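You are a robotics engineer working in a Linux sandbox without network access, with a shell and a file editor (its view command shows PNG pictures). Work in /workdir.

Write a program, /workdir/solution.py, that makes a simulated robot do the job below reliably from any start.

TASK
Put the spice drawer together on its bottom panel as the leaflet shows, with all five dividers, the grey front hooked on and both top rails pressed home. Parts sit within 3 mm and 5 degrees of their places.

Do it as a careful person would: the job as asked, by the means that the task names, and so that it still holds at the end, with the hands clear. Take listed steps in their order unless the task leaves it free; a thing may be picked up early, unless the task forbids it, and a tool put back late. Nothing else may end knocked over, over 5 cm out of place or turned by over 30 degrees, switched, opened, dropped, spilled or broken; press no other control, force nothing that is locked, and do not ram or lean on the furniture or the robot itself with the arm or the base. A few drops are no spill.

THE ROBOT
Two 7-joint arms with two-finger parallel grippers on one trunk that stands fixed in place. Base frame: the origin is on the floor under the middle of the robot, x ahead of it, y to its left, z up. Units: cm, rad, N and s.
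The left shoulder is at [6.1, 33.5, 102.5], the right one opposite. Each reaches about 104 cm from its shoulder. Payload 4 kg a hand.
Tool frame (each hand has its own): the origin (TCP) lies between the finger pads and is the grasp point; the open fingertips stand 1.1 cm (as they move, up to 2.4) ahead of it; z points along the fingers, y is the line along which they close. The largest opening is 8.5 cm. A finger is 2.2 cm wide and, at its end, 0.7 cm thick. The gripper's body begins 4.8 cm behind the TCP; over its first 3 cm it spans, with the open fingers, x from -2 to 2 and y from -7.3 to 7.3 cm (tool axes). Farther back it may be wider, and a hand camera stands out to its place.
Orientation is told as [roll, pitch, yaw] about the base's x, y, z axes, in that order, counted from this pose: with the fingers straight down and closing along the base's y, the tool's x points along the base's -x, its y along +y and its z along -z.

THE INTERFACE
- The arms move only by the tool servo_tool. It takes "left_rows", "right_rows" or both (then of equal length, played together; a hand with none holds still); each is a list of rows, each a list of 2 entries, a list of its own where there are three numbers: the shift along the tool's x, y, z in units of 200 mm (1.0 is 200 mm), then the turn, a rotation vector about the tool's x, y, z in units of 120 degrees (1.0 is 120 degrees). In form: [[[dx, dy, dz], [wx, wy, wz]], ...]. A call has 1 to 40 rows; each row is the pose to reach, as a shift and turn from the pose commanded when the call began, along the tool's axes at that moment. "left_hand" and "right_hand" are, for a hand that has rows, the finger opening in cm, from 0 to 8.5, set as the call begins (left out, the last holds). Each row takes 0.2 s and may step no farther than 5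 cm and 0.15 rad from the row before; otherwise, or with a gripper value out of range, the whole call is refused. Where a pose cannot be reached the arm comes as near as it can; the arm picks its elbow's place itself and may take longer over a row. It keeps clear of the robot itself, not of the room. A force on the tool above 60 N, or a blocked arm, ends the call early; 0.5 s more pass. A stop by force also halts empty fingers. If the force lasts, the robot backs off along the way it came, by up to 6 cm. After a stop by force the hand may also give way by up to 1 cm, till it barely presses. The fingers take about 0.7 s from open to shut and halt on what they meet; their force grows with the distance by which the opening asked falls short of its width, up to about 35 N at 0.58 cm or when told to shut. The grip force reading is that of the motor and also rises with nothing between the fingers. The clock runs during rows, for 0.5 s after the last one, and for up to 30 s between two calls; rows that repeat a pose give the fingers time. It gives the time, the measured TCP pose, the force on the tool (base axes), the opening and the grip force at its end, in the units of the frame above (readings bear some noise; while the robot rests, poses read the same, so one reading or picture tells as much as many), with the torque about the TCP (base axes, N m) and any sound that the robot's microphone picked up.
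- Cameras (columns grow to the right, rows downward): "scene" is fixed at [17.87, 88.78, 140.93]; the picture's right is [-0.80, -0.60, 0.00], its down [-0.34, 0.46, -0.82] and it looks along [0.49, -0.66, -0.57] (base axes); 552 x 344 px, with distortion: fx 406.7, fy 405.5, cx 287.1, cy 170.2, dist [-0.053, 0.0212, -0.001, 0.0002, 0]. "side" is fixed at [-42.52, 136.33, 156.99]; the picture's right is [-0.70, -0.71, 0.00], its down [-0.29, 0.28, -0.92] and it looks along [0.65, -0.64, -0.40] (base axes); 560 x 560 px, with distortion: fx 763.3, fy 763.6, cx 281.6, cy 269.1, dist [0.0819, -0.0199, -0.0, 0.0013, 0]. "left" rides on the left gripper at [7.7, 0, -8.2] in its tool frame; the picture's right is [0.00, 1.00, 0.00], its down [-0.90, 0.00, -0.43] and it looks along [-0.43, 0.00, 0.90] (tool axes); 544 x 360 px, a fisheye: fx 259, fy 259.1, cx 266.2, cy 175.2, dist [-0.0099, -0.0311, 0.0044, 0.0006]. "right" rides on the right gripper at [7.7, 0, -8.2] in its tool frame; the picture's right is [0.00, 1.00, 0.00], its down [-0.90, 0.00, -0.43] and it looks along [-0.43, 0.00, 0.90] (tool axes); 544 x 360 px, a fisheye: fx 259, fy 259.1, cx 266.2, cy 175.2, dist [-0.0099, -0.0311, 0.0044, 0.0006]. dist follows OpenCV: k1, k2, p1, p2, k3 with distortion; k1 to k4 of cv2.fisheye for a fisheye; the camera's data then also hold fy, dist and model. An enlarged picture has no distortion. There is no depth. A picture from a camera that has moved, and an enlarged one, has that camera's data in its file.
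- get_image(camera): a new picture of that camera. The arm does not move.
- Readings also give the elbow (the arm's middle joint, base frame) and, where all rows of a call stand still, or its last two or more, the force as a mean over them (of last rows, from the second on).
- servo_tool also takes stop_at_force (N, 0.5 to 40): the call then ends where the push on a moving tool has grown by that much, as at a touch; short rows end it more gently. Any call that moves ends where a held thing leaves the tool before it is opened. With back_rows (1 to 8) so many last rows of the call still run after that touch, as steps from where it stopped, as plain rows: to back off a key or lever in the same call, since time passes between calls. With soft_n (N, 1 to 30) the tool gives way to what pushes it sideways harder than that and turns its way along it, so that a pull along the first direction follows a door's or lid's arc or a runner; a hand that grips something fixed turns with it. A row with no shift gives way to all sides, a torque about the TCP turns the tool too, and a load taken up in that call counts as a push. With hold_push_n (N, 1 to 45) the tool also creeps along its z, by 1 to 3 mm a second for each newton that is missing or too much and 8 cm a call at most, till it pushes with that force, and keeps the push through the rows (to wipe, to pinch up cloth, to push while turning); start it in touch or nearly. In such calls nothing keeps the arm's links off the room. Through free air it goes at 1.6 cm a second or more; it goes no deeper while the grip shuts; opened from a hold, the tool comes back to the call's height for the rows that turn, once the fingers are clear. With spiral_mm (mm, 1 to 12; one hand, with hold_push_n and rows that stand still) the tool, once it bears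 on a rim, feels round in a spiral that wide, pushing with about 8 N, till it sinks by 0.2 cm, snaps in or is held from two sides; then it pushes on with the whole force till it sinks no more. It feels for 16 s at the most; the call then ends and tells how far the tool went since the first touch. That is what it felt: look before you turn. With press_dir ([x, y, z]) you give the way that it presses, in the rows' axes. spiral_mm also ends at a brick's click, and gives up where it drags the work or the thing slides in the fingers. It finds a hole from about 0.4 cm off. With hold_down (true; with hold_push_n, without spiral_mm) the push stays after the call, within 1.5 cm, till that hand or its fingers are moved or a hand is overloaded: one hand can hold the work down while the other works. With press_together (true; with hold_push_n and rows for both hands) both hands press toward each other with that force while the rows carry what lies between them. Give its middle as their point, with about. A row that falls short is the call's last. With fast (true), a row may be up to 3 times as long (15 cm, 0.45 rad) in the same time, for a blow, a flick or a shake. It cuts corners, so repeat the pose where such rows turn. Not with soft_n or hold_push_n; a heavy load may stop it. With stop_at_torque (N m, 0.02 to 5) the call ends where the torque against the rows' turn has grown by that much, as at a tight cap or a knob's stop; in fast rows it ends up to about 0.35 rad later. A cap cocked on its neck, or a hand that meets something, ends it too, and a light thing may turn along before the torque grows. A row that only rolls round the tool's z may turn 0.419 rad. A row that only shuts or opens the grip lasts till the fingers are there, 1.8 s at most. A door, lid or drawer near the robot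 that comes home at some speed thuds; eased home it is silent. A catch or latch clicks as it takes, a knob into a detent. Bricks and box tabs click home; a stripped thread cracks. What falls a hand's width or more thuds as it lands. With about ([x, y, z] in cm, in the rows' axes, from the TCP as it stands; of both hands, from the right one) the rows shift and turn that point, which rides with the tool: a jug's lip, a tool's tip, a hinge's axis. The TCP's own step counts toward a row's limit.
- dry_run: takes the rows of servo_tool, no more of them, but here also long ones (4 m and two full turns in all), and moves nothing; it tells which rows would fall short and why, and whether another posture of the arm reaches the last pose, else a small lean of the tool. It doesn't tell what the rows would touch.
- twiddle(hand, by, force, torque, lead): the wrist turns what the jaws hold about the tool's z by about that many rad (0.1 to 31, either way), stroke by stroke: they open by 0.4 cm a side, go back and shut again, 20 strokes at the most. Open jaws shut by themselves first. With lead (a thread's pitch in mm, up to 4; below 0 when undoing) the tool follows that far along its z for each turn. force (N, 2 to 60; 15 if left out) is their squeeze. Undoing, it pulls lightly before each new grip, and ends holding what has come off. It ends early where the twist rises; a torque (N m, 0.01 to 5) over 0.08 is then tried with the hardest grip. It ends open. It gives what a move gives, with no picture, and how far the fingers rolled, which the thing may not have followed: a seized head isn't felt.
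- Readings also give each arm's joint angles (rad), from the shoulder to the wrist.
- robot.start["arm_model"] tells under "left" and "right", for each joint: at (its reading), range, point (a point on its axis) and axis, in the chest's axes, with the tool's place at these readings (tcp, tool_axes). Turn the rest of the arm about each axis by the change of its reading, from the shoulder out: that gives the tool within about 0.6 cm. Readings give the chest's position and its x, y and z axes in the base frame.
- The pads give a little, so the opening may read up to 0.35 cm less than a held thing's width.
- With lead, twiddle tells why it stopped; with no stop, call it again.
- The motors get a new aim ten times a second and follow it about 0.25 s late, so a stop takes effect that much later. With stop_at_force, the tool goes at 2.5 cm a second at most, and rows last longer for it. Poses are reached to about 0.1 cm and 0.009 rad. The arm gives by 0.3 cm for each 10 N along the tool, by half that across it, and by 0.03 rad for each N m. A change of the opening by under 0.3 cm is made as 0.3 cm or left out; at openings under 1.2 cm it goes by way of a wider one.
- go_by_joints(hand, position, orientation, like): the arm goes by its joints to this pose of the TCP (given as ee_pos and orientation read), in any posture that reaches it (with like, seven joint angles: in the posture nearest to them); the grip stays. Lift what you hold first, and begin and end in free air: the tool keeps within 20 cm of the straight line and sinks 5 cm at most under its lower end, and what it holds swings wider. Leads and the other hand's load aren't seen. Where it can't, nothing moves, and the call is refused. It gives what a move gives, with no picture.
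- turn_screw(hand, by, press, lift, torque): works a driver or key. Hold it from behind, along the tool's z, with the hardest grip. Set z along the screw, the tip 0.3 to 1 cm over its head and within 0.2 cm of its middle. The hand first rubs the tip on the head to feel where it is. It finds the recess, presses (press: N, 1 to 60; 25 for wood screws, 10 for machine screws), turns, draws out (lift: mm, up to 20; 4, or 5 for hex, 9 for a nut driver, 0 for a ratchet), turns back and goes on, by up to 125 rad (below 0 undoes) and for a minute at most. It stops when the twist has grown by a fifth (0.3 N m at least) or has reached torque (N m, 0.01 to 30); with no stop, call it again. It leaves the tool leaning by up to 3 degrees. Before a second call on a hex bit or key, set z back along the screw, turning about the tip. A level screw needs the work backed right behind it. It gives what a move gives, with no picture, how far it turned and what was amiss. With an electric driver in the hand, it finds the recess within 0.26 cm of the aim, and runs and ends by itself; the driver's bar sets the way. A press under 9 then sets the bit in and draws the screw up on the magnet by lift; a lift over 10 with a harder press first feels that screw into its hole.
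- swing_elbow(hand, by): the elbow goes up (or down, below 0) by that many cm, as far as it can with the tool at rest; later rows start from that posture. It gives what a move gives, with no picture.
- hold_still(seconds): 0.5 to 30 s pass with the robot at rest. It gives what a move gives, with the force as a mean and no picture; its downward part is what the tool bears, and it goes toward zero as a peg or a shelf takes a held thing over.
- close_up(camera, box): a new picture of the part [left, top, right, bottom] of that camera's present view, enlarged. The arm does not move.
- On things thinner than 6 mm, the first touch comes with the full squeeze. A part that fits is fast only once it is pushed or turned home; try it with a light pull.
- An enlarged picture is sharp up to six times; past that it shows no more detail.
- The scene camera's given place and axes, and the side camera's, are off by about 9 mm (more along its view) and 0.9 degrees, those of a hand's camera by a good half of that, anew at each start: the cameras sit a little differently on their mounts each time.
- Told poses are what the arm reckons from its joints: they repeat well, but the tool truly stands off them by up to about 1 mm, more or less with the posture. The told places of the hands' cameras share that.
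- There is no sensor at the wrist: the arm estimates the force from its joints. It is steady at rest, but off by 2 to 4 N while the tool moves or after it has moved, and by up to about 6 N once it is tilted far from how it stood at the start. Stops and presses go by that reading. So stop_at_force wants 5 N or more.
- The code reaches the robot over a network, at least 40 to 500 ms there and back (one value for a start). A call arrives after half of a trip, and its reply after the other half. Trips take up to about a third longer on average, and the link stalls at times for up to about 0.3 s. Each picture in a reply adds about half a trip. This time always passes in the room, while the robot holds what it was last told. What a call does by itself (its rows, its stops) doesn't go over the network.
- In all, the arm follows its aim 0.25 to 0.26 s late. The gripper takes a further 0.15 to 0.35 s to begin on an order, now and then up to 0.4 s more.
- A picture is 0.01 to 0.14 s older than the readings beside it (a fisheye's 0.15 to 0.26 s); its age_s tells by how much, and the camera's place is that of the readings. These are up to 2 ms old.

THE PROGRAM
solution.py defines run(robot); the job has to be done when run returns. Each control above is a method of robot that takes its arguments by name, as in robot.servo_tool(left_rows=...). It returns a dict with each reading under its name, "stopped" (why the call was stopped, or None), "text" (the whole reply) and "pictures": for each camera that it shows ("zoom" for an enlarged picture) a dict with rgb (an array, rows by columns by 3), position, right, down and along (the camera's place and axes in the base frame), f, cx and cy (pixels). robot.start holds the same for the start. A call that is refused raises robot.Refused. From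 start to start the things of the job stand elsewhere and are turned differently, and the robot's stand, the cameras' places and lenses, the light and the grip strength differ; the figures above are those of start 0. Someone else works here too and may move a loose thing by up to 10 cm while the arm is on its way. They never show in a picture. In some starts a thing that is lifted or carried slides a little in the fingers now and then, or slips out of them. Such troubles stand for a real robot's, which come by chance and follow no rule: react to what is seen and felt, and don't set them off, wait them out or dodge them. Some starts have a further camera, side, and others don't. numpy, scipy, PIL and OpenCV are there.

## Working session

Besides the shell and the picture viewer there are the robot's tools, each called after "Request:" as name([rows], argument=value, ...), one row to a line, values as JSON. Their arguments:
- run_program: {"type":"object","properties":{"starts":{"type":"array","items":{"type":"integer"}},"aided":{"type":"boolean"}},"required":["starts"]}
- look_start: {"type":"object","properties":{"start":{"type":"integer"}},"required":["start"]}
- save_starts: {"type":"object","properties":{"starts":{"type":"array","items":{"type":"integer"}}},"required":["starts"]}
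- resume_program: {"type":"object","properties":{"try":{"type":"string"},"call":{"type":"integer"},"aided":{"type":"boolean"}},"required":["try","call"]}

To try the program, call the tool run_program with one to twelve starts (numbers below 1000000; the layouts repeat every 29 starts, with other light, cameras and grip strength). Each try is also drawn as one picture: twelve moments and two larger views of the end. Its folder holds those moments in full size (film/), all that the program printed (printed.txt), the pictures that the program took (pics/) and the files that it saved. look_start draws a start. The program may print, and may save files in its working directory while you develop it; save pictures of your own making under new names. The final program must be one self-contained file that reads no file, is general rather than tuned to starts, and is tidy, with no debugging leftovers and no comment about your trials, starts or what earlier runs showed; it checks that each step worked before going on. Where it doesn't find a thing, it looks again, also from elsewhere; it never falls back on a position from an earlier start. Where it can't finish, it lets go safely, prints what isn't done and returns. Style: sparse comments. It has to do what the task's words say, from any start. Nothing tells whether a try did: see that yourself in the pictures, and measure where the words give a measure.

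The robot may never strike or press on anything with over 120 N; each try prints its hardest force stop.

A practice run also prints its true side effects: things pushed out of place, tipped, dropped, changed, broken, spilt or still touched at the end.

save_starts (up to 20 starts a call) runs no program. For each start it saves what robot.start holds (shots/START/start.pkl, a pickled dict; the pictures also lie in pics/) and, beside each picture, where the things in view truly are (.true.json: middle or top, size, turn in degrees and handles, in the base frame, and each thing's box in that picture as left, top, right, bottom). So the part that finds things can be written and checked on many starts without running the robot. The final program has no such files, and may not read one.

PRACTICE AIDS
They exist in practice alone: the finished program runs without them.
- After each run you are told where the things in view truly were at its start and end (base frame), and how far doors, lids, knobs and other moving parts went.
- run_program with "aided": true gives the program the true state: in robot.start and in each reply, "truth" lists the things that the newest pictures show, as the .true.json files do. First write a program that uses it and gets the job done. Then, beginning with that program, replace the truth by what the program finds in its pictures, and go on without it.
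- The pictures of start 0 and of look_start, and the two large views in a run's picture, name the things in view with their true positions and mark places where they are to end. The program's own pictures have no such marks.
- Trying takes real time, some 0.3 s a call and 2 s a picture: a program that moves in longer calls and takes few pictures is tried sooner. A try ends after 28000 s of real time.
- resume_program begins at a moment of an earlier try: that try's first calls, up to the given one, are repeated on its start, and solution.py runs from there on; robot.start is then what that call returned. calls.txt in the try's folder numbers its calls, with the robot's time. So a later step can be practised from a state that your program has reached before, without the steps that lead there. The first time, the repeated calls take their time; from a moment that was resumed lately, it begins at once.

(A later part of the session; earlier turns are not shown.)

Request:
run_program(starts=[100,101,102,106,107,108,111,112,113,114,115,116], aided=true)

```text
start 100: the program ran to its end; ended at 652 s after 425 calls; force stops 0; side effects: none; picture: runs/017_start100/film.png
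truly, at the start (base frame, cm): drawer bottom middle [72.0, 19.4, 75.2], turned 0.0 degrees; drawer side middle [65.6, 51.4, 78.0], turned -88.0 degrees; drawer end middle [65.8, 47.1, 77.6], turned 92.0 degrees; dark divider middle [72.6, -2.4, 77.3], turned -90.0 degrees; drawer side middle [65.9, 42.8, 78.0], turned 92.0 degrees; drawer end middle [66.1, 38.4, 77.6], turned -88.0 degrees; dark divider middle [72.7, -9.8, 77.3], turned -90.0 degrees; light divider middle [72.6, 1.3, 77.3], turned -90.0 degrees; light divider middle [72.6, -6.1, 77.3], turned -90.0 degrees; light divider middle [72.7, -13.5, 77.3], turned -90.0 degrees; grey shaker front middle [64.2, 64.0, 78.4], turned 113.0 degrees; walnut top rail middle [70.9, -18.1, 74.6], turned -88.0 degrees; walnut top rail middle [72.2, -26.5, 74.6], turned 77.0 degrees; divider rack middle [72.6, -6.1, 75.1], turned -90.0 degrees
truly, at the end (base frame, cm): drawer bottom middle [65.0, 19.4, 75.2], turned -2.0 degrees; drawer side middle [76.4, 19.1, 78.4], turned 178.0 degrees; drawer end middle [64.8, 8.5, 78.0], turned 88.0 degrees; dark divider middle [61.5, 19.5, 77.7], turned 179.0 degrees; drawer side middle [53.7, 19.7, 78.4], turned -1.0 degrees; drawer end middle [65.4, 30.3, 78.0], turned -92.0 degrees; dark divider middle [68.7, 19.3, 77.7], turned 179.0 degrees; light divider middle [65.2, 24.8, 77.7], turned -92.0 degrees; light divider middle [64.9, 14.0, 77.7], turned -92.0 degrees; light divider middle [65.1, 19.4, 77.7], turned -92.0 degrees; grey shaker front middle [64.8, 6.1, 78.5], turned 88.0 degrees; walnut top rail middle [76.4, 19.1, 81.5], turned 178.0 degrees; walnut top rail middle [53.7, 19.7, 81.5], turned -1.0 degrees; maple clamping caul middle [70.2, -63.3, 90.4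], turned 89.0 degrees; board rack middle [65.8, 44.8, 75.1], turned -88.0 degrees; maple clamping caul middle [77.1, -63.7, 90.4], turned 89.0 degrees
Trying again: the light is not where it was.
The drawer is assembled.
calls 425 t 652.1

start 101: the program ran to its end; ended at 1023 s after 619 calls; force stops 0; side effects: none; picture: runs/017_start101/film.png
truly, at the start (base frame, cm): drawer bottom middle [65.9, 15.0, 75.2], turned -89.0 degrees; drawer side middle [59.6, 45.5, 78.0], turned -100.0 degrees; drawer end middle [58.9, 41.2, 77.6], turned 80.0 degrees; dark divider middle [68.3, -7.2, 77.3], turned -81.0 degrees; drawer side middle [58.1, 36.9, 78.0], turned 80.0 degrees; drawer end middle [57.3, 32.6, 77.6], turned -100.0 degrees; dark divider middle [69.4, -14.5, 77.3], turned -81.0 degrees; light divider middle [67.7, -3.5, 77.3], turned -81.0 degrees; light divider middle [68.9, -10.8, 77.3], turned -81.0 degrees; light divider middle [70.0, -18.1, 77.3], turned -81.0 degrees; grey shaker front middle [59.1, 57.8, 78.4], turned -78.0 degrees; walnut top rail middle [62.1, -24.2, 74.6], turned -92.0 degrees; walnut top rail middle [60.4, -32.0, 74.6], turned -94.0 degrees; board rack middle [58.5, 39.0, 75.1], turned -100.0 degrees; divider rack middle [68.9, -10.8, 75.1], turned -81.0 degrees
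truly, at the end (base frame, cm): drawer bottom middle [63.9, 14.7, 75.2], turned -89.0 degrees; drawer side middle [63.7, 26.0, 78.4], turned -89.0 degrees; drawer end middle [52.9, 14.6, 78.0], turned 1.0 degrees; dark divider middle [63.8, 18.3, 77.7], turned -89.0 degrees; drawer side middle [64.0, 3.3, 78.4], turned 91.0 degrees; drawer end middle [74.8, 14.8, 78.0], turned -179.0 degrees; dark divider middle [63.9, 11.1, 77.7], turned -89.0 degrees; light divider middle [69.3, 14.8, 77.7], turned -179.0 degrees; light divider middle [63.9, 14.7, 77.7], turned -179.0 degrees; light divider middle [58.5, 14.6, 77.7], turned 1.0 degrees; grey shaker front middle [50.5, 14.4, 78.5], turned 1.0 degrees; walnut top rail middle [63.7, 26.0, 81.5], turned -89.0 degrees; walnut top rail middle [64.0, 3.3, 81.5], turned -89.0 degrees; board rack middle [58.4, 38.8, 75.1], turned -100.0 degrees; maple clamping caul middle [65.2, -68.2, 90.4], turned 89.0 degrees; maple clamping caul middle [72.2, -68.7, 90.4], turned 89.0 degrees
Trying again: the dark slipped out of the left hand.
Trying again: the dark is not where it was.
Trying again: the dark is not where it was.
Trying again: the dark is not where it was.
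Trying again: the fingers did not close on the dark.
Trying again: the light sticks above its seat.
The drawer is assembled.
calls 619 t 1023.2

start 102: the program ran to its end; ended at 1138 s after 613 calls; force stops 0; side effects: none; picture: runs/017_start102/film.png
truly, at the start (base frame, cm): drawer bottom middle [67.8, 13.3, 75.2], turned -87.0 degrees; drawer side middle [65.9, 45.8, 78.0], turned -86.0 degrees; drawer end middle [66.2, 41.4, 77.6], turned 94.0 degrees; dark divider middle [70.7, -7.5, 77.3], turned -94.0 degrees; drawer side middle [66.5, 37.1, 78.0], turned 94.0 degrees; drawer end middle [66.8, 32.8, 77.6], turned -86.0 degrees; dark divider middle [70.1, -14.9, 77.3], turned -94.0 degrees; light divider middle [70.9, -3.8, 77.3], turned -94.0 degrees; light divider middle [70.4, -11.2, 77.3], turned -94.0 degrees; light divider middle [69.9, -18.6, 77.3], turned -94.0 degrees; grey shaker front middle [77.1, 62.8, 78.4], turned -71.0 degrees; walnut top rail middle [69.5, -24.5, 74.6], turned -89.0 degrees; walnut top rail middle [68.5, -31.4, 74.6], turned -107.0 degrees; divider rack middle [70.4, -11.2, 75.1], turned -94.0 degrees
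truly, at the end (base frame, cm): drawer bottom middle [64.7, 12.9, 75.2], turned -88.0 degrees; drawer side middle [64.1, 24.3, 78.4], turned -88.0 degrees; drawer end middle [53.7, 12.5, 78.0], turned 3.0 degrees; dark divider middle [64.5, 16.5, 77.7], turned -87.0 degrees; drawer side middle [65.1, 1.6, 78.4], turned 92.0 degrees; drawer end middle [75.5, 13.4, 78.0], turned -177.0 degrees; dark divider middle [64.8, 9.4, 77.7], turned -87.0 degrees; light divider middle [59.3, 12.7, 77.7], turned -178.0 degrees; light divider middle [64.7, 12.9, 77.7], turned -177.0 degrees; light divider middle [70.0, 13.2, 77.7], turned -178.0 degrees; grey shaker front middle [51.3, 12.4, 78.5], turned 2.0 degrees; walnut top rail middle [64.1, 24.3, 81.5], turned -88.0 degrees; walnut top rail middle [65.1, 1.6, 81.5], turned -88.0 degrees; maple clamping caul middle [70.2, -68.3, 90.4], turned 89.0 degrees; board rack middle [66.3, 39.2, 75.1], turned -86.0 degrees
Trying again: the dark sticks above its seat.
Trying again: the dark sticks above its seat.
The drawer is assembled.
calls 613 t 1138.1

start 106: the program ran to its end; ended at 586 s after 356 calls; force stops 2, the hardest at 78 N; side effects: caul was pushed out of place; picture: runs/017_start106/film.png
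truly, at the start (base frame, cm): drawer bottom middle [66.8, 23.3, 75.2], turned -88.0 degrees; drawer side middle [67.9, 58.0, 78.0], turned -84.0 degrees; drawer end middle [68.3, 53.6, 77.6], turned 96.0 degrees; dark divider middle [71.9, 2.2, 77.3], turned -87.0 degrees; drawer side middle [68.7, 49.3, 78.0], turned 96.0 degrees; drawer end middle [69.2, 45.0, 77.6], turned -84.0 degrees; dark divider middle [72.3, -5.2, 77.3], turned -87.0 degrees; light divider middle [71.7, 5.9, 77.3], turned -87.0 degrees; light divider middle [72.1, -1.5, 77.3], turned -87.0 degrees; light divider middle [72.5, -8.9, 77.3], turned -87.0 degrees; grey shaker front middle [75.4, 68.3, 78.4], turned -87.0 degrees; walnut top rail middle [74.3, -16.9, 74.6], turned -93.0 degrees; walnut top rail middle [73.3, -23.7, 74.6], turned 104.0 degrees; divider rack middle [72.1, -1.5, 75.1], turned -87.0 degrees; maple clamping caul middle [70.2, -58.3, 90.4], turned 89.0 degrees
truly, at the end (base frame, cm): drawer bottom middle [63.3, 24.2, 75.2], turned -91.0 degrees; drawer side middle [63.6, 35.5, 78.4], turned -91.0 degrees; drawer end middle [52.4, 24.5, 78.0], turned -1.0 degrees; dark divider middle [63.4, 27.8, 77.7], turned -91.0 degrees; drawer side middle [63.1, 12.8, 78.4], turned 89.0 degrees; drawer end middle [74.3, 24.0, 78.0], turned 179.0 degrees; dark divider middle [66.1, 9.4, 75.4], turned -89.0 degrees; light divider middle [71.7, 6.1, 77.3], turned -87.0 degrees; light divider middle [72.1, -1.4, 77.3], turned -87.0 degrees; light divider middle [72.5, -8.8, 77.3], turned -87.0 degrees; grey shaker front middle [75.4, 68.3, 78.4], turned -87.0 degrees; walnut top rail middle [74.3, -16.9, 74.6], turned -93.0 degrees; walnut top rail middle [73.3, -23.7,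 74.6], turned 104.0 degrees; maple clamping caul middle [70.2, -58.3, 90.4], turned 89.0 degrees; maple clamping caul middle [77.2, -58.8, 90.4], turned 89.0 degrees; board rack middle [68.5, 51.5, 75.1], turned -85.0 degrees
truly, parts that move: right bar cabinet top drawer slides from 0 (shut) to 460 (open) mm: 0 at the start, 0 to 0 on the way, 0 at the end
Trying again: the dark slipped out of the left hand.
Trying again: the dark sticks above its seat.
Trying again: the dark is not where it was.
Trying again: the right arm did not arrive (stopped in row 22 (right hand): the force on the tool passed its limit at 78 N (the readings are from after the stop); the commanded pose is now the measured one).
Trying again: the right arm did not arrive (stopped in row 20 (right hand): the arm was blocked (hand on something outside); the commanded pose is now the measured one).
Trying again: the right arm did not arrive (stopped in row 1 (right hand): the arm was blocked (hand on something outside); the commanded pose is now the measured one).
Trying again: the right arm did not arrive (stopped in row 1 (right hand): the arm was blocked (hand on something outside); the commanded pose is now the measured one).
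Trying again: the right arm did not arrive (stopped in row 1 (right hand): the arm was blocked (hand on something outside); the commanded pose is now the measured one).
Trying again: the right arm did not arrive (stopped in row 19 (right hand): the force on the tool passed its limit at 60 N (the readings are from after the stop); the commanded pose is now the measured one).
Not done: the dark could not be fitted. Still to fit: 1 dark, 3 light, 1 front, 2 rail.
calls 356 t 586.0

start 107: the program ran to its end; ended at 1473 s after 902 calls; force stops 0; side effects: none; picture: runs/017_start107/film.png
truly, at the start (base frame, cm): drawer bottom middle [58.9, 8.2, 75.2], turned -90.0 degrees; drawer side middle [58.5, 39.6, 78.0], turned -90.0 degrees; drawer end middle [58.5, 35.3, 77.6], turned 90.0 degrees; dark divider middle [58.9, -12.1, 77.3], turned -92.0 degrees; drawer side middle [58.5, 30.9, 78.0], turned 90.0 degrees; drawer end middle [58.5, 26.6, 77.6], turned -90.0 degrees; dark divider middle [58.7, -19.5, 77.3], turned -92.0 degrees; light divider middle [59.0, -8.4, 77.3], turned -92.0 degrees; light divider middle [58.8, -15.8, 77.3], turned -92.0 degrees; light divider middle [58.5, -23.2, 77.3], turned -92.0 degrees; grey shaker front middle [58.1, 53.1, 78.4], turned -90.0 degrees; walnut top rail middle [53.4, -27.6, 74.6], turned -90.0 degrees; walnut top rail middle [69.5, -36.3, 74.6], turned 85.0 degrees; divider rack middle [58.8, -15.8, 75.1], turned -92.0 degrees; maple clamping caul middle [60.2, -73.3, 90.4], turned 89.0 degrees; board rack middle [58.5, 33.1, 75.1], turned -90.0 degrees
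truly, at the end (base frame, cm): drawer bottom middle [59.4, 8.1, 75.2], turned -91.0 degrees; drawer side middle [59.5, 19.5, 78.4], turned -91.0 degrees; drawer end middle [48.5, 8.3, 78.0], turned -1.0 degrees; dark divider middle [59.4, 4.5, 77.7], turned -91.0 degrees; drawer side middle [59.3, -3.2, 78.4], turned 89.0 degrees; drawer end middle [70.3, 8.0, 78.0], turned 179.0 degrees; dark divider middle [59.4, 11.7, 77.7], turned -91.0 degrees; light divider middle [64.8, 8.1, 77.7], turned 179.0 degrees; light divider middle [59.4, 8.1, 77.7], turned 179.0 degrees; light divider middle [54.0, 8.2, 77.7], turned 179.0 degrees; grey shaker front middle [72.7, 7.9, 78.5], turned 179.0 degrees; walnut top rail middle [59.5, 19.5, 81.5], turned -91.0 degrees; walnut top rail middle [59.3, -3.2, 81.5], turned 89.0 degrees; maple clamping caul middle [60.2, -73.3, 90.4], turned 89.0 degrees; board rack middle [58.5, 33.2, 75.1], turned -90.0 degrees; maple clamping caul middle [67.1, -73.7, 90.4], turned 89.0 degrees
Trying again: the dark sticks above its seat.
Trying again: the dark sticks above its seat.
Trying again: the dark sticks above its seat.
Trying again: the light sticks above its seat.
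Trying again: the light sticks above its seat.
Trying again: the drawer is not where it was.
The drawer is assembled.
calls 902 t 1473.2

start 108: the program ran to its end; ended at 748 s after 534 calls; force stops 0; side effects: none; picture: runs/017_start108/film.png
truly, at the start (base frame, cm): drawer bottom middle [55.2, 13.9, 75.2], turned 95.0 degrees; drawer side middle [60.7, 46.4, 78.0], turned -90.0 degrees; drawer end middle [60.7, 42.1, 77.6], turned 90.0 degrees; dark divider middle [55.9, -6.7, 77.3], turned -91.0 degrees; drawer side middle [60.7, 37.7, 78.0], turned 90.0 degrees; drawer end middle [60.6, 33.4, 77.6], turned -90.0 degrees; dark divider middle [55.8, -14.1, 77.3], turned -91.0 degrees; light divider middle [56.0, -3.0, 77.3], turned -91.0 degrees; light divider middle [55.9, -10.4, 77.3], turned -91.0 degrees; light divider middle [55.7, -17.8, 77.3], turned -91.0 degrees; grey shaker front middle [65.1, 63.6, 78.4], turned -78.0 degrees; walnut top rail middle [59.2, -23.1, 74.6], turned -90.0 degrees; walnut top rail middle [69.2, -30.9, 74.6], turned -97.0 degrees; divider rack middle [55.9, -10.4, 75.1], turned -91.0 degrees; board rack middle [60.7, 39.9, 75.1], turned -90.0 degrees
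truly, at the end (base frame, cm): drawer bottom middle [55.2, 13.8, 75.2], turned 94.0 degrees; drawer side middle [54.4, 25.1, 78.4], turned -86.0 degrees; drawer end middle [44.4, 13.0, 78.0], turned 4.0 degrees; dark divider middle [55.0, 17.4, 77.7], turned -86.0 degrees; drawer side middle [56.1, 2.5, 78.4], turned 94.0 degrees; drawer end middle [66.1, 14.6, 78.0], turned -176.0 degrees; dark divider middle [55.5, 10.2, 77.7], turned -86.0 degrees; light divider middle [55.2, 13.8, 77.7], turned -176.0 degrees; light divider middle [49.8, 13.4, 77.7], turned -176.0 degrees; light divider middle [60.6, 14.2, 77.7], turned -176.0 degrees; grey shaker front middle [68.6, 14.7, 78.5], turned -176.0 degrees; walnut top rail middle [54.4, 25.1, 81.5], turned -86.0 degrees; walnut top rail middle [56.1, 2.5, 81.5], turned -86.0 degrees; maple clamping caul middle [60.2, -68.3, 90.4], turned 89.0 degrees; board rack middle [60.7, 39.8, 75.1], turned -91.0 degrees; maple clamping caul middle [67.1, -68.7, 90.4], turned 89.0 degrees
Trying again: the dark sticks above its seat.
The drawer is assembled.
calls 534 t 748.2

start 111: the program ran to its end; ended at 668 s after 428 calls; force stops 0; side effects: none; picture: runs/017_start111/film.png
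truly, at the start (base frame, cm): drawer bottom middle [74.1, 14.6, 75.2], turned 102.0 degrees; drawer side middle [77.4, 47.0, 78.0], turned -92.0 degrees; drawer end middle [77.2, 42.7, 77.6], turned 88.0 degrees; dark divider middle [71.2, -7.1, 77.3], turned -91.0 degrees; drawer side middle [77.0, 38.3, 78.0], turned 88.0 degrees; drawer end middle [76.9, 34.0, 77.6], turned -92.0 degrees; dark divider middle [71.0, -14.5, 77.3], turned -91.0 degrees; light divider middle [71.3, -3.4, 77.3], turned -91.0 degrees; light divider middle [71.1, -10.8, 77.3], turned -91.0 degrees; light divider middle [71.0, -18.2, 77.3], turned -91.0 degrees; grey shaker front middle [84.7, 60.4, 78.4], turned -98.0 degrees; walnut top rail middle [76.7, -24.2, 74.6], turned -84.0 degrees; walnut top rail middle [68.2, -32.9, 74.6], turned -107.0 degrees; divider rack middle [71.1, -10.8, 75.1], turned -91.0 degrees; board rack middle [77.1, 40.5, 75.1], turned -92.0 degrees
truly, at the end (base frame, cm): drawer bottom middle [68.8, 15.5, 75.2], turned 106.0 degrees; drawer side middle [65.7, 26.4, 78.4], turned -74.0 degrees; drawer end middle [58.3, 12.5, 78.0], turned 16.0 degrees; dark divider middle [67.8, 19.0, 77.7], turned -74.0 degrees; drawer side middle [71.9, 4.6, 78.4], turned 106.0 degrees; drawer end middle [79.3, 18.6, 78.0], turned -164.0 degrees; dark divider middle [69.8, 12.1, 77.7], turned -74.0 degrees; light divider middle [63.6, 14.0, 77.7], turned -164.0 degrees; light divider middle [74.0, 17.0, 77.7], turned -164.0 degrees; light divider middle [68.8, 15.6, 77.7], turned -164.0 degrees; grey shaker front middle [81.7, 19.1, 78.5], turned -164.0 degrees; walnut top rail middle [65.7, 26.4, 81.5], turned -74.0 degrees; walnut top rail middle [71.9, 4.6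, 81.5], turned -74.0 degrees; maple clamping caul middle [75.2, -68.3, 90.4], turned 89.0 degrees
Trying again: the side slid in the fingers.
Trying again: the light slipped out of the left hand.
The drawer is assembled.
calls 428 t 667.5

start 112: the program ran to its end; ended at 676 s after 462 calls; force stops 0; side effects: none; picture: runs/017_start112/film.png
truly, at the start (base frame, cm): drawer bottom middle [67.7, 9.6, 75.2], turned -86.0 degrees; drawer side middle [68.0, 40.0, 78.0], turned -88.0 degrees; drawer end middle [68.2, 35.7, 77.6], turned 92.0 degrees; dark divider middle [70.8, -13.8, 77.3], turned -92.0 degrees; drawer side middle [68.4, 31.4, 78.0], turned 92.0 degrees; drawer end middle [68.5, 27.0, 77.6], turned -88.0 degrees; dark divider middle [70.6, -21.2, 77.3], turned -92.0 degrees; light divider middle [71.0, -10.1, 77.3], turned -92.0 degrees; light divider middle [70.7, -17.5, 77.3], turned -92.0 degrees; light divider middle [70.4, -24.9, 77.3], turned -92.0 degrees; grey shaker front middle [68.9, 54.4, 78.4], turned 64.0 degrees; walnut top rail middle [69.8, -30.7, 74.6], turned 84.0 degrees; walnut top rail middle [72.8, -39.3, 74.6], turned 78.0 degrees; board rack middle [68.3, 33.5, 75.1], turned -88.0 degrees; divider rack middle [70.7, -17.5, 75.1], turned -92.0 degrees
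truly, at the end (base frame, cm): drawer bottom middle [65.7, 9.4, 75.2], turned -87.0 degrees; drawer side middle [65.0, 20.7, 78.4], turned -87.0 degrees; drawer end middle [54.8, 8.7, 78.0], turned 3.0 degrees; dark divider middle [65.4, 13.0, 77.7], turned -87.0 degrees; drawer side middle [66.4, -2.0, 78.4], turned 93.0 degrees; drawer end middle [76.6, 10.0, 78.0], turned -177.0 degrees; dark divider middle [65.9, 5.8, 77.7], turned -87.0 degrees; light divider middle [65.7, 9.3, 77.7], turned -177.0 degrees; light divider middle [71.1, 9.7, 77.7], turned -177.0 degrees; light divider middle [60.3, 9.0, 77.7], turned 3.0 degrees; grey shaker front middle [52.4, 8.6, 78.6], turned 3.0 degrees; walnut top rail middle [64.0, -34.9, 74.6], turned 85.0 degrees; walnut top rail middle [73.0, -39.4, 74.6], turned 78.0 degrees; board rack middle [68.3, 33.5, 75.1], turned -88.0 degrees; maple clamping caul middle [70.2, -73.3, 90.4], turned 89.0 degrees
Trying again: the fingers did not close on the rail.
Trying again: the fingers met something on their way to the rail.
Trying again: the fingers met something on their way to the rail.
Trying again: the fingers met something on their way to the rail.
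Trying again: the fingers met something on their way to the rail.
Trying again: the fingers met something on their way to the rail.
Trying again: the fingers met something on their way to the rail.
Trying again: the fingers met something on their way to the rail.
Trying again: the fingers met something on their way to the rail.
Trying again: the fingers met something on their way to the rail.
Not done: the rail could not be fitted. Still to fit: 2 rail.
calls 462 t 676.5

start 113: the program ran to its end; ended at 702 s after 466 calls; force stops 0; side effects: none; picture: runs/017_start113/film.png
truly, at the start (base frame, cm): drawer bottom middle [57.9, 29.8, 75.2], turned -98.0 degrees; drawer side middle [54.7, 61.0, 78.0], turned -98.0 degrees; drawer end middle [54.1, 56.7, 77.6], turned 82.0 degrees; dark divider middle [56.6, 7.6, 77.3], turned -98.0 degrees; drawer side middle [53.5, 52.4, 78.0], turned 82.0 degrees; drawer end middle [53.0, 48.0, 77.6], turned -98.0 degrees; dark divider middle [55.5, 0.3, 77.3], turned -98.0 degrees; light divider middle [57.1, 11.3, 77.3], turned -98.0 degrees; light divider middle [56.1, 4.0, 77.3], turned -98.0 degrees; light divider middle [55.0, -3.4, 77.3], turned -98.0 degrees; grey shaker front middle [66.1, 78.4, 78.4], turned 112.0 degrees; walnut top rail middle [67.4, -10.1, 74.6], turned -91.0 degrees; walnut top rail middle [59.1, -16.4, 74.6], turned 76.0 degrees; divider rack middle [56.1, 4.0, 75.1], turned -98.0 degrees; maple clamping caul middle [60.2, -53.3, 90.4], turned 89.0 degrees; maple clamping caul middle [67.1, -53.7, 90.4], turned 89.0 degrees
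truly, at the end (base frame, cm): drawer bottom middle [57.9, 29.9, 75.2], turned -98.0 degrees; drawer side middle [59.3, 41.2, 78.4], turned -98.0 degrees; drawer end middle [68.7, 28.5, 78.0], turned 172.0 degrees; dark divider middle [57.4, 26.4, 77.7], turned -98.0 degrees; drawer side middle [56.4, 18.7, 78.4], turned 83.0 degrees; drawer end middle [47.0, 31.4, 78.0], turned -8.0 degrees; dark divider middle [58.3, 33.5, 77.7], turned -98.0 degrees; light divider middle [63.2, 29.2, 77.7], turned -8.0 degrees; light divider middle [52.5, 30.7, 77.7], turned -8.0 degrees; light divider middle [57.9, 30.0, 77.7], turned -8.0 degrees; grey shaker front middle [44.6, 31.7, 78.5], turned -8.0 degrees; walnut top rail middle [56.4, 18.7, 81.5], turned -98.0 degrees; walnut top rail middle [59.3, 41.2, 81.5], turned 82.0 degrees; maple clamping caul middle [60.2, -53.3, 90.4], turned 89.0 degrees; maple clamping caul middle [67.1, -53.7, 90.4], turned 89.0 degrees; board rack middle [53.8, 54.6, 75.1], turned -97.0 degrees
Trying again: the dark sticks above its seat.
Trying again: the fingers did not close on the rail.
The drawer is assembled.
calls 466 t 701.7

start 114: the program ran to its end; ended at 1236 s after 851 calls; force stops 0; side effects: none; picture: runs/017_start114/film.png
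truly, at the start (base frame, cm): drawer bottom middle [68.2, 20.8, 75.2], turned 91.0 degrees; drawer side middle [72.3, 51.0, 78.0], turned -89.0 degrees; drawer end middle [72.4, 46.7, 77.6], turned 91.0 degrees; dark divider middle [69.2, 0.0, 77.3], turned -86.0 degrees; drawer side middle [72.5, 42.3, 78.0], turned 91.0 degrees; drawer end middle [72.6, 38.0, 77.6], turned -89.0 degrees; dark divider middle [69.7, -7.4, 77.3], turned -86.0 degrees; light divider middle [68.9, 3.7, 77.3], turned -86.0 degrees; light divider middle [69.4, -3.7, 77.3], turned -86.0 degrees; light divider middle [70.0, -11.1, 77.3], turned -86.0 degrees; grey shaker front middle [92.9, 59.1, 78.4], turned -87.0 degrees; walnut top rail middle [72.4, -18.9, 74.6], turned -85.0 degrees; walnut top rail middle [75.9, -24.6, 74.6], turned 96.0 degrees; divider rack middle [69.4, -3.7, 75.1], turned -86.0 degrees; board rack middle [72.5, 44.5, 75.1], turned -89.0 degrees
truly, at the end (base frame, cm): drawer bottom middle [63.5, 21.0, 75.2], turned 91.0 degrees; drawer side middle [63.3, 32.4, 78.4], turned -89.0 degrees; drawer end middle [52.6, 20.9, 78.0], turned 1.0 degrees; dark divider middle [63.6, 17.5, 77.7], turned -89.0 degrees; drawer side middle [63.6, 9.7, 78.4], turned 91.0 degrees; drawer end middle [74.4, 21.2, 78.0], turned -179.0 degrees; dark divider middle [63.5, 24.7, 77.7], turned -89.0 degrees; light divider middle [63.5, 21.1, 77.7], turned -179.0 degrees; light divider middle [58.1, 21.0, 77.7], turned -179.0 degrees; light divider middle [68.9, 21.1, 77.7], turned -179.0 degrees; grey shaker front middle [50.2, 20.8, 78.5], turned 1.0 degrees; walnut top rail middle [63.3, 32.4, 81.5], turned -89.0 degrees; walnut top rail middle [63.6, 9.7, 81.5], turned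 91.0 degrees; maple clamping caul middle [75.2, -63.3, 90.4], turned 89.0 degrees; board rack middle [72.5, 44.8, 75.1], turned -89.0 degrees
Trying again: the dark sticks above its seat.
Trying again: the light sticks above its seat.
Trying again: the light sticks above its seat.
Trying again: the light is not where it was.
Trying again: the light sticks above its seat.
Trying again: the light sticks above its seat.
Trying again: the fingers met something on their way to the rail.
The drawer is assembled.
calls 851 t 1235.5

start 115: the program ran to its end; ended at 562 s after 395 calls; force stops 0; side effects: none; picture: runs/017_start115/film.png
truly, at the start (base frame, cm): drawer bottom middle [68.6, 32.2, 75.2], turned -104.0 degrees; drawer side middle [68.8, 63.9, 78.0], turned -85.0 degrees; drawer end middle [69.1, 59.6, 77.6], turned 95.0 degrees; dark divider middle [64.6, 9.1, 77.3], turned -93.0 degrees; drawer side middle [69.5, 55.3, 78.0], turned 95.0 degrees; drawer end middle [69.8, 50.9, 77.6], turned -85.0 degrees; dark divider middle [64.2, 1.8, 77.3], turned -93.0 degrees; light divider middle [64.8, 12.8, 77.3], turned -93.0 degrees; light divider middle [64.4, 5.4, 77.3], turned -93.0 degrees; light divider middle [64.0, -1.9, 77.3], turned -93.0 degrees; grey shaker front middle [79.0, 78.2, 78.4], turned 87.0 degrees; walnut top rail middle [70.4, -8.3, 74.6], turned -90.0 degrees; walnut top rail middle [62.9, -16.1, 74.6], turned -108.0 degrees; divider rack middle [64.4, 5.4, 75.1], turned -93.0 degrees; maple clamping caul middle [70.2, -53.3, 90.4], turned 89.0 degrees
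truly, at the end (base frame, cm): drawer bottom middle [66.1, 32.2, 75.2], turned -105.0 degrees; drawer side middle [69.0, 43.2, 78.4], turned -105.0 degrees; drawer end middle [76.6, 29.3, 78.0], turned 165.0 degrees; dark divider middle [65.2, 28.7, 77.7], turned -105.0 degrees; drawer side middle [63.1, 21.2, 78.4], turned 75.0 degrees; drawer end middle [55.5, 35.0, 78.0], turned -15.0 degrees; dark divider middle [67.1, 35.6, 77.7], turned -105.0 degrees; light divider middle [66.1, 32.2, 77.7], turned -15.0 degrees; light divider middle [60.9, 33.6, 77.7], turned -15.0 degrees; light divider middle [71.3, 30.8, 77.7], turned -15.0 degrees; grey shaker front middle [53.2, 35.8, 78.5], turned -15.0 degrees; walnut top rail middle [63.1, 21.2, 81.5], turned -105.0 degrees; walnut top rail middle [69.0, 43.2, 81.5], turned -105.0 degrees; maple clamping caul middle [70.2, -53.3, 90.4], turned 89.0 degrees; maple clamping caul middle [77.1, -53.7, 90.4], turned 89.0 degrees; board rack middle [69.3, 57.2, 75.1], turned -86.0 degrees
Trying again: the side slid in the fingers.
The drawer is assembled.
calls 395 t 562.1

start 116: the program ran to its end; ended at 798 s after 525 calls; force stops 0; side effects: none; picture: runs/017_start116/film.png
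truly, at the start (base frame, cm): drawer bottom middle [71.1, 12.6, 75.2], turned -91.0 degrees; drawer side middle [74.6, 47.0, 78.0], turned -93.0 degrees; drawer end middle [74.4, 42.7, 77.6], turned 87.0 degrees; dark divider middle [73.5, -8.3, 77.3], turned -89.0 degrees; drawer side middle [74.3, 38.3, 78.0], turned 87.0 degrees; drawer end middle [74.1, 34.0, 77.6], turned -93.0 degrees; dark divider middle [73.6, -15.7, 77.3], turned -89.0 degrees; light divider middle [73.5, -4.6, 77.3], turned -89.0 degrees; light divider middle [73.5, -12.0, 77.3], turned -89.0 degrees; light divider middle [73.6, -19.4, 77.3], turned -89.0 degrees; grey shaker front middle [74.2, 61.1, 78.4], turned -100.0 degrees; walnut top rail middle [77.9, -24.5, 74.6], turned -92.0 degrees; walnut top rail middle [78.9, -29.7, 74.6], turned -92.0 degrees; divider rack middle [73.5, -12.0, 75.1], turned -89.0 degrees; maple clamping caul middle [75.2, -68.3, 90.4], turned 89.0 degrees
truly, at the end (base frame, cm): drawer bottom middle [64.3, 12.5, 75.2], turned -91.0 degrees; drawer side middle [64.4, 23.8, 78.4], turned -91.0 degrees; drawer end middle [53.3, 12.6, 78.0], turned -1.0 degrees; dark divider middle [64.3, 16.1, 77.7], turned -91.0 degrees; drawer side middle [64.1, 1.2, 78.4], turned 89.0 degrees; drawer end middle [75.2, 12.4, 78.0], turned 179.0 degrees; dark divider middle [64.2, 8.9, 77.7], turned -91.0 degrees; light divider middle [69.7, 12.5, 77.7], turned 179.0 degrees; light divider middle [58.9, 12.6, 77.7], turned -1.0 degrees; light divider middle [64.3, 12.5, 77.7], turned -1.0 degrees; grey shaker front middle [50.9, 12.6, 78.5], turned -1.0 degrees; walnut top rail middle [64.1, 1.2, 81.5], turned -91.0 degrees; walnut top rail middle [64.4, 23.8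, 81.5], turned -91.0 degrees; maple clamping caul middle [75.2, -68.3, 90.4], turned 89.0 degrees
Trying again: the left arm finds no way there.
The drawer is assembled.
calls 525 t 798.0
```

```bash
cd /workdir; ls runs | grep 017; for s in 102 107 108 113 114; do echo == $s; grep -E "RAISED" runs/017_start$s/trace.txt | cut -c1-150; done
```

```text
017_start100
017_start101
017_start102
017_start106
017_start107
017_start108
017_start111
017_start112
017_start113
017_start114
017_start115
017_start116
== 102
== 107
  [788-789] sight(left) RAISED Trouble: the drawer is not where it was
  [760-789] enter(left, [ -0.   -11.35   6.8 ]/180.0) RAISED Trouble: the drawer is not where it was
== 108
== 113
  [411-418] take(left, rail@[ 59.13 -16.31  73.96]/166.1, [0.68 0.   2.79]/180.0) RAISED Missing: the fingers did not close on the rail
== 114
  [535-535] confirm(light@[69.1   3.73 74.75]/3.8, view) RAISED Missing: the light is not where it was
  [532-535] take(left, light@[69.1   3.73 74.75]/3.8, [-0.68  0.    5.  ]/0.0) RAISED Missing: the light is not where it was
  [796-802] take(left, rail@[ 72.47 -19.05  74.07]/4.1, [-0.84  0.    2.71]/0.0) RAISED Missing: the fingers met something on their way to the rail
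```

```bash
cd /workdir; grep -n "fit_next\|recover" runs/017_start108/trace.txt | cut -c1-120 | head -20
```

```text
22:[25 t=61] fit_next(side) ...
42:[49 t=94] fit_next(side) ...
62:[79 t=130] fit_next(end) ...
82:[113 t=177] fit_next(end) ...
102:[141 t=217] fit_next(dark) ...
133:  [190-207] recover(left, dark@[55.69 10.16 77.96]/-175.9, [ 0.  -3.6  1.2]/180.0) -> False 
146:[209 t=302] fit_next(dark) ...
180:[256 t=359] fit_next(dark) ...
200:[287 t=400] fit_next(light) ...
226:[332 t=453] fit_next(light) ...
246:[366 t=500] fit_next(light) ...
266:[394 t=541] fit_next(front) ...
285:[433 t=593] fit_next(rail) ...
311:[493 t=685] fit_next(rail) ...
```

```bash
cd /workdir; sed -n 102,200p runs/017_start108/trace.txt | grep -v "locate\|cand" | sed 's/  */ /g' | cut -c1-200; ls -la --time-style=full-iso runs/017_*/trace.txt | awk '{print $7,$9}'
```

```text
[141 t=217] fit_next(dark) ...
 [141-141] plan(dark) -> left dark@[56.01 -6.75 74.82]/178.8 -> [55.49 10.24 75.11]/-175.7 cost 0.0 G [0.7 0. 5. ] tilt 0.55 
 [144-144] confirm(dark@[56.01 -6.75 74.82]/178.8, view) -> None dark@[55.95 -6.76 74.82]/178.8 0.99 true dark[55.9, -6.7, 77.3]/-91/t0/z[74.8, 79.8]
 [150-150] slide(left, (view)) -> 0 0.97 [55.95 -6.84 77.36] true dark[56.0, -6.8, 79.8]/-91/t0/z[77.3, 82.3]
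 [141-150] take(left, dark@[56.01 -6.75 74.82]/178.8, [0.68 0. 5. ]/180.0) -> None F [-1. 0.6 -0.5] M [ 0.02 -0.07 -0.4 ] w 0.61
 [152-152] slide(left, (view)) -> 0 0.97 [55.53 10.27 82.77] true dark[55.5, 10.3, 85.2]/-86/t0/z[82.7, 87.7]
 [151-152] sight(left) -> None hold [ 0. 0. 0.2 -0. 0.3 0.4] base [0.3 0.6 0.6 0. 0. 0.6]
 [154-154] slide(left, (view)) -> 0 0.98 [55.54 10.25 81.08] true dark[55.5, 10.3, 83.5]/-86/t0/z[81.0, 86.1]
 [153-155] sight(left) -> None hold [ 0.1 0.1 0.1 -0. 0.6 -0.8] base [ 0.2 -0.8 0.2 0. 0. -0.6]
 [155-157] settle(left, [55.56 10.22 81.09]/-175.8) -> None [-0. 0.1 0.1 1.6 -2.7 -1.8]
 [159-159] slide(left, (view)) -> 0 0.97 [55.64 10.15 80.53] true dark[55.6, 10.2, 83.0]/-86/t1/z[80.4, 85.6]
 [158-159] sight(left) -> None hold [-0. 0. 0.2 -0. 0.6 0.1] base [ 0.3 -0. 0.3 0. 0. 1.2]
 [152-159] enter(left, [ 0. -3.6 1.2]/180.0) -> None miss [ 0.2 0.2 53. -0.1 4.3 -1.4] F [-2.9 0.8 3.7] M [ 0.03 -0.2 -0.07] w 0.61
 [161-161] slide(left, (view)) -> 0.000 0.79 [55.42 10.16 79.27] true dark[55.4, 10.2, 81.7]/-86/t7/z[77.9, 85.6]
 [165-165] slide(left, (view)) -> 0.000 0.71 [55.63 10.16 77.96] true dark[55.7, 10.2, 80.4]/-86/t16/z[75.2, 85.7]
 [168-168] slide(left, (view)) -> 0.000 0.70 [55.68 10.06 78. ] true dark[55.8, 10.1, 80.5]/-86/t16/z[75.2, 85.8]
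 [171-171] slide(left, (view)) -> 0.000 0.69 [55.6 10.23 77.97] true dark[55.7, 10.3, 80.4]/-86/t16/z[75.2, 85.7]
 [174-174] slide(left, (view)) -> 0.000 0.71 [55.6 10.1 77.98] true dark[55.7, 10.2, 80.4]/-86/t16/z[75.2, 85.7]
 [177-177] slide(left, (view)) -> 0.000 0.69 [55.63 10.15 77.95] true dark[55.7, 10.2, 80.5]/-86/t16/z[75.2, 85.7]
 [181-181] slide(left, (view)) -> 0.000 0.71 [55.6 10.02 78.02] true dark[55.7, 10.1, 80.5]/-86/t16/z[75.2, 85.8]
 [184-184] slide(left, (view)) -> inf 0.67 [55.55 10.31 77.94] true dark[55.7, 10.4, 80.4]/-86/t16/z[75.2, 85.7]
 [187-187] slide(left, (view)) -> 0.000 0.69 [55.54 10.21 77.96] true dark[55.7, 10.3, 80.4]/-86/t16/z[75.2, 85.7]
 [190-190] slide(left, (view)) -> 0.000 0.69 [55.69 10.16 77.96] true dark[55.8, 10.3, 80.5]/-86/t16/z[75.2, 85.8]
 [159-190] sink(left, [55.58 10.23 75.21]/-175.7) -> False miss [-0.3 0.2 27.4 5. -1.7 -3.5] F [0.2 1.4 1.1] M [-0.21 0.25 -0.39] w 0.61
[190 t=274] put_back(left) ...
 [194-194] slide(left, (view)) -> 0.248 0.80 [55.81 -6.86 78.11] true dark[56.0, -6.8, 80.4]/-91/t11/z[76.0, 84.9]
 [195-203] settle(left, [55.95 -6.81 76.83]/178.8) -> None [ 0.1 -0.1 0.5 -0.3 0.1 -1.8]
 [203-204] sink(left, [55.95 -6.81 74.83]/178.8) -> True miss [-0.1 -0. 0.8 -0.3 -4.9 -0.8] F [0. 1.4 5.6] M [-0.06 0.46 0.06] w 0.61
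 [190-207] recover(left, dark@[55.69 10.16 77.96]/-175.9, [ 0. -3.6 1.2]/180.0) -> False 
 [207-209] view_of((55.312,13.816), left) -> view 
 [207-209] find_drawer() -> None panel@[55.24 13.8 74.06]/4.3 true panel[55.2, 13.9, 75.2]/94/t0/z[74.0, 76.4]
[209 t=302] fit_next(dark) ...
 [209-209] plan(dark) -> left dark@[55.95 -6.81 74.83]/178.8 -> [54.97 17.39 75.26]/-175.7 cost 0.1 G [0.8 0. 5. ] tilt 0.70 
 [211-211] confirm(dark@[55.95 -6.81 74.83]/178.8, view) -> None dark@[56.17 -6.82 74.83]/178.8 0.99 true dark[56.1, -6.8, 77.3]/-91/t0/z[74.8, 79.8]
 [217-217] slide(left, (view)) -> 0 0.94 [56.13 -6.92 77.31] true dark[56.1, -6.8, 79.8]/-91/t0/z[77.3, 82.3]
 [209-217] take(left, dark@[55.95 -6.81 74.83]/178.8, [0.84 0. 5. ]/180.0) -> None F [-0.2 0.5 -1.4] M [-0.05 0.08 -0.35] w 0.61
 [219-219] slide(left, (view)) -> 0 0.96 [54.97 17.28 82.92] true dark[55.0, 17.4, 85.4]/-86/t0/z[82.9, 87.9]
 [218-219] sight(left) -> None hold [-0. 0.1 0. -0. 0.5 1.1] base [-2.1 -0.8 -0.2 0. 0. -0.1]
 [221-221] slide(left, (view)) -> 0 0.97 [54.8 17.21 81.18] true dark[54.8, 17.3, 83.7]/-86/t0/z[81.1, 86.2]
 [220-222] sight(left) -> None hold [-0. 0.2 0. -0.1 0.9 -0.7] base [1.6 0.2 0.3 0. 0. 1.3]
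 [222-229] settle(left, [54.91 17.31 81.17]/-175.7) -> None [ 0.1 -0. 0.2 -2.9 -2.3 1.7]
 [231-231] slide(left, (view)) -> 0 0.95 [54.98 17.25 80.73] true dark[55.0, 17.3, 83.2]/-85/t1/z[80.6, 85.8]
 [230-231] sight(left) -> None hold [-0. 0.1 -0. -0. 0.1 1.5] base [-0.1 0.5 0. 0. 0. 0.1]
 [234-234] slide(left, (view)) -> 0 0.97 [54.94 17.32 81.21] true dark[54.9, 17.4, 83.7]/-86/t0/z[81.1, 86.3]
 [233-235] sight(left) -> None hold [ 0. 0.2 -0.1 -0.1 -0. -0.4] base [-0.5 -0.6 -0.1 0. 0. -1.2]
 [235-240] settle(left, [54.87 17.3 81.16]/-175.7) -> None [ 0. -0.1 0.7 -4.4 1.8 -1. ]
 [242-242] slide(left, (view)) -> 0 0.97 [54.98 17.24 80.71] true dark[55.0, 17.3, 83.2]/-86/t0/z[80.6, 85.8]
 [241-242] sight(left) -> None hold [-0. 0.1 -0.1 -0. -0.3 2.3] base [0.7 0.6 0.1 0. 0. 0.8]
 [245-245] slide(left, (view)) -> 0 0.98 [54.96 17.29 81.24] true dark[55.0, 17.3, 83.7]/-86/t0/z[81.2, 86.3]
 [244-246] sight(left) -> None hold [ 0.1 0.2 -0.2 -0.1 -1. 0.9] base [-0.5 0.2 -0.2 0. 0. 0.4]
 [246-247] settle(left, [54.87 17.3 81.15]/-175.7) -> None [ 0.2 -0.2 0.3 -2.8 1.8 -2.1]
 [249-249] slide(left, (view)) -> 0 0.97 [54.9 17.29 80.56] true dark[54.9, 17.4, 83.1]/-86/t1/z[80.5, 85.6]
 [248-249] sight(left) -> None hold [ 0. 0.1 -0. -0. -0.5 0.9] base [ 0.5 -0.3 0.2 0. 0. -0.5]
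 [219-249] enter(left, [-0. 3.6 1.2]/180.0) -> None miss [ 0.7 -0.1 52.6 -5.9 -1.7 0.6] F [-0.7 2.9 1.9] M [ 0.16 0.5 -0.08] w 0.61
 [249-250] sink(left, [54.92 17.36 75.27]/-175.7) -> True miss [-0.2 0.2 -0.9 -2.8 5.3 1.5] F [0.7 2.4 6.6] M [ 0.07 0.36 -0.06] w 0.61
 [250-251] push(left, 8) -> None F [0.4 1.7 7.9] M [ 0.08 0.39 -0.07] w 0.61
 [254-256] check(left, dark@[54.9 17.3 80.57]/-175.7, [-0. 3.6 1.2]/180.0, False) -> True [ 0.1 -0. 0. 0. 0. 0.5] true dark[54.9, 17.3, 77.7]/-86/t0/z[75.2, 80.2] panel[55.2, 13.8, 75.2]/94/t0/z[74.0,
[256 t=359] fit_next(dark) ...
 [256-256] plan(dark) -> left dark@[ 55.87 -14.12 74.83]/178.7 -> [55.56 10.14 75.24]/-175.6 cost 0.0 G [0.7 0. 5. ] tilt 0.55 
 [259-259] confirm(dark@[ 55.87 -14.12 74.83]/178.7, view) -> None dark@[ 55.79 -14.25 74.83]/178.9 0.98 true dark[55.8, -14.2, 77.3]/-91/t0/z[74.8, 79.8]
 [265-265] slide(left, (view)) -> 0 0.96 [ 55.78 -14.3 77.4 ] true dark[55.8, -14.2, 79.9]/-91/t0/z[77.3, 82.4]
 [256-265] take(left, dark@[ 55.87 -14.12 74.83]/178.7, [0.68 0. 5. ]/180.0) -> None F [-0.2 0.5 -0.1] M [ 0.08 0.09 -0.35] w 0.61
 [267-267] slide(left, (view)) -> 0 0.98 [55.61 10.09 82.94] true dark[55.6, 10.2, 85.4]/-85/t0/z[82.9, 87.9]
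 [266-267] sight(left) -> None hold [-0. 0. 0.2 -0. 0.5 0. ] base [-1.2 0.3 0. 0. 0. -3.7]
 [269-269] slide(left, (view)) -> 0 0.98 [55.51 10.13 81.1 ] true dark[55.5, 10.2, 83.5]/-86/t0/z[81.0, 86.0]
 [268-270] sight(left) -> None hold [ 0.1 0.1 0.1 -0. 0.3 -1. ] base [ 0.2 -0. -0.2 0. 0. 0.8]
 [270-278] settle(left, [55.45 10.14 81.12]/-175.8) -> None [ 0.3 -0.2 -0.3 -3.2 -1.5 -1.8]
 [280-280] slide(left, (view)) -> 0 0.95 [55.48 10.1 80.43] true dark[55.5, 10.2, 82.9]/-86/t0/z[80.4, 85.4]
 [279-280] sight(left) -> None hold [-0. 0. 0.2 -0. 0.4 0.5] base [ 0.4 -0.2 0.2 0. 0. 0.6]
 [267-280] enter(left, [ 0. -3.6 1.2]/180.0) -> None miss [ 0.4 -0.1 51.6 -3.2 -2.4 0. ] F [0.4 0.9 1.4] M [-0.02 0.42 -0.06] w 0.61
 [280-281] sink(left, [55.49 10.14 75.24]/-175.7) -> True miss [-0.3 -0.2 -0.1 -1.5 -1.4 -2.4] F [-0.5 1.1 3.5] M [-0.03 0.02 -0.04] w 0.61
 [281-282] push(left, 8) -> None F [-2.6 2. 8.2] M [-0.03 0.01 -0.05] w 0.61
 [285-287] check(left, dark@[55.49 10.11 80.44]/-175.8, [ 0. -3.6 1.2]/180.0, False) -> True [ 0.4 -0.1 0. 0. 0. 0.1] true dark[55.6, 10.2, 77.7]/-86/t0/z[75.2, 80.2] panel[55.2, 13.8, 75.2]/94/t0/z[7
[287 t=400] fit_next(light) ...
18:59:45.553008725 runs/017_start100/trace.txt
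19:08:14.073030174 runs/017_start101/trace.txt
19:11:40.013038860 runs/017_start102/trace.txt
18:56:58.665001686 runs/017_start106/trace.txt
19:23:41.461069289 runs/017_start107/trace.txt
19:03:23.633017923 runs/017_start108/trace.txt
19:00:28.457010535 runs/017_start111/trace.txt
18:59:05.845007050 runs/017_start112/trace.txt
19:02:29.861015655 runs/017_start113/trace.txt
19:17:54.285054646 runs/017_start114/trace.txt
18:59:46.185008752 runs/017_start115/trace.txt
19:03:37.469018507 runs/017_start116/trace.txt
```

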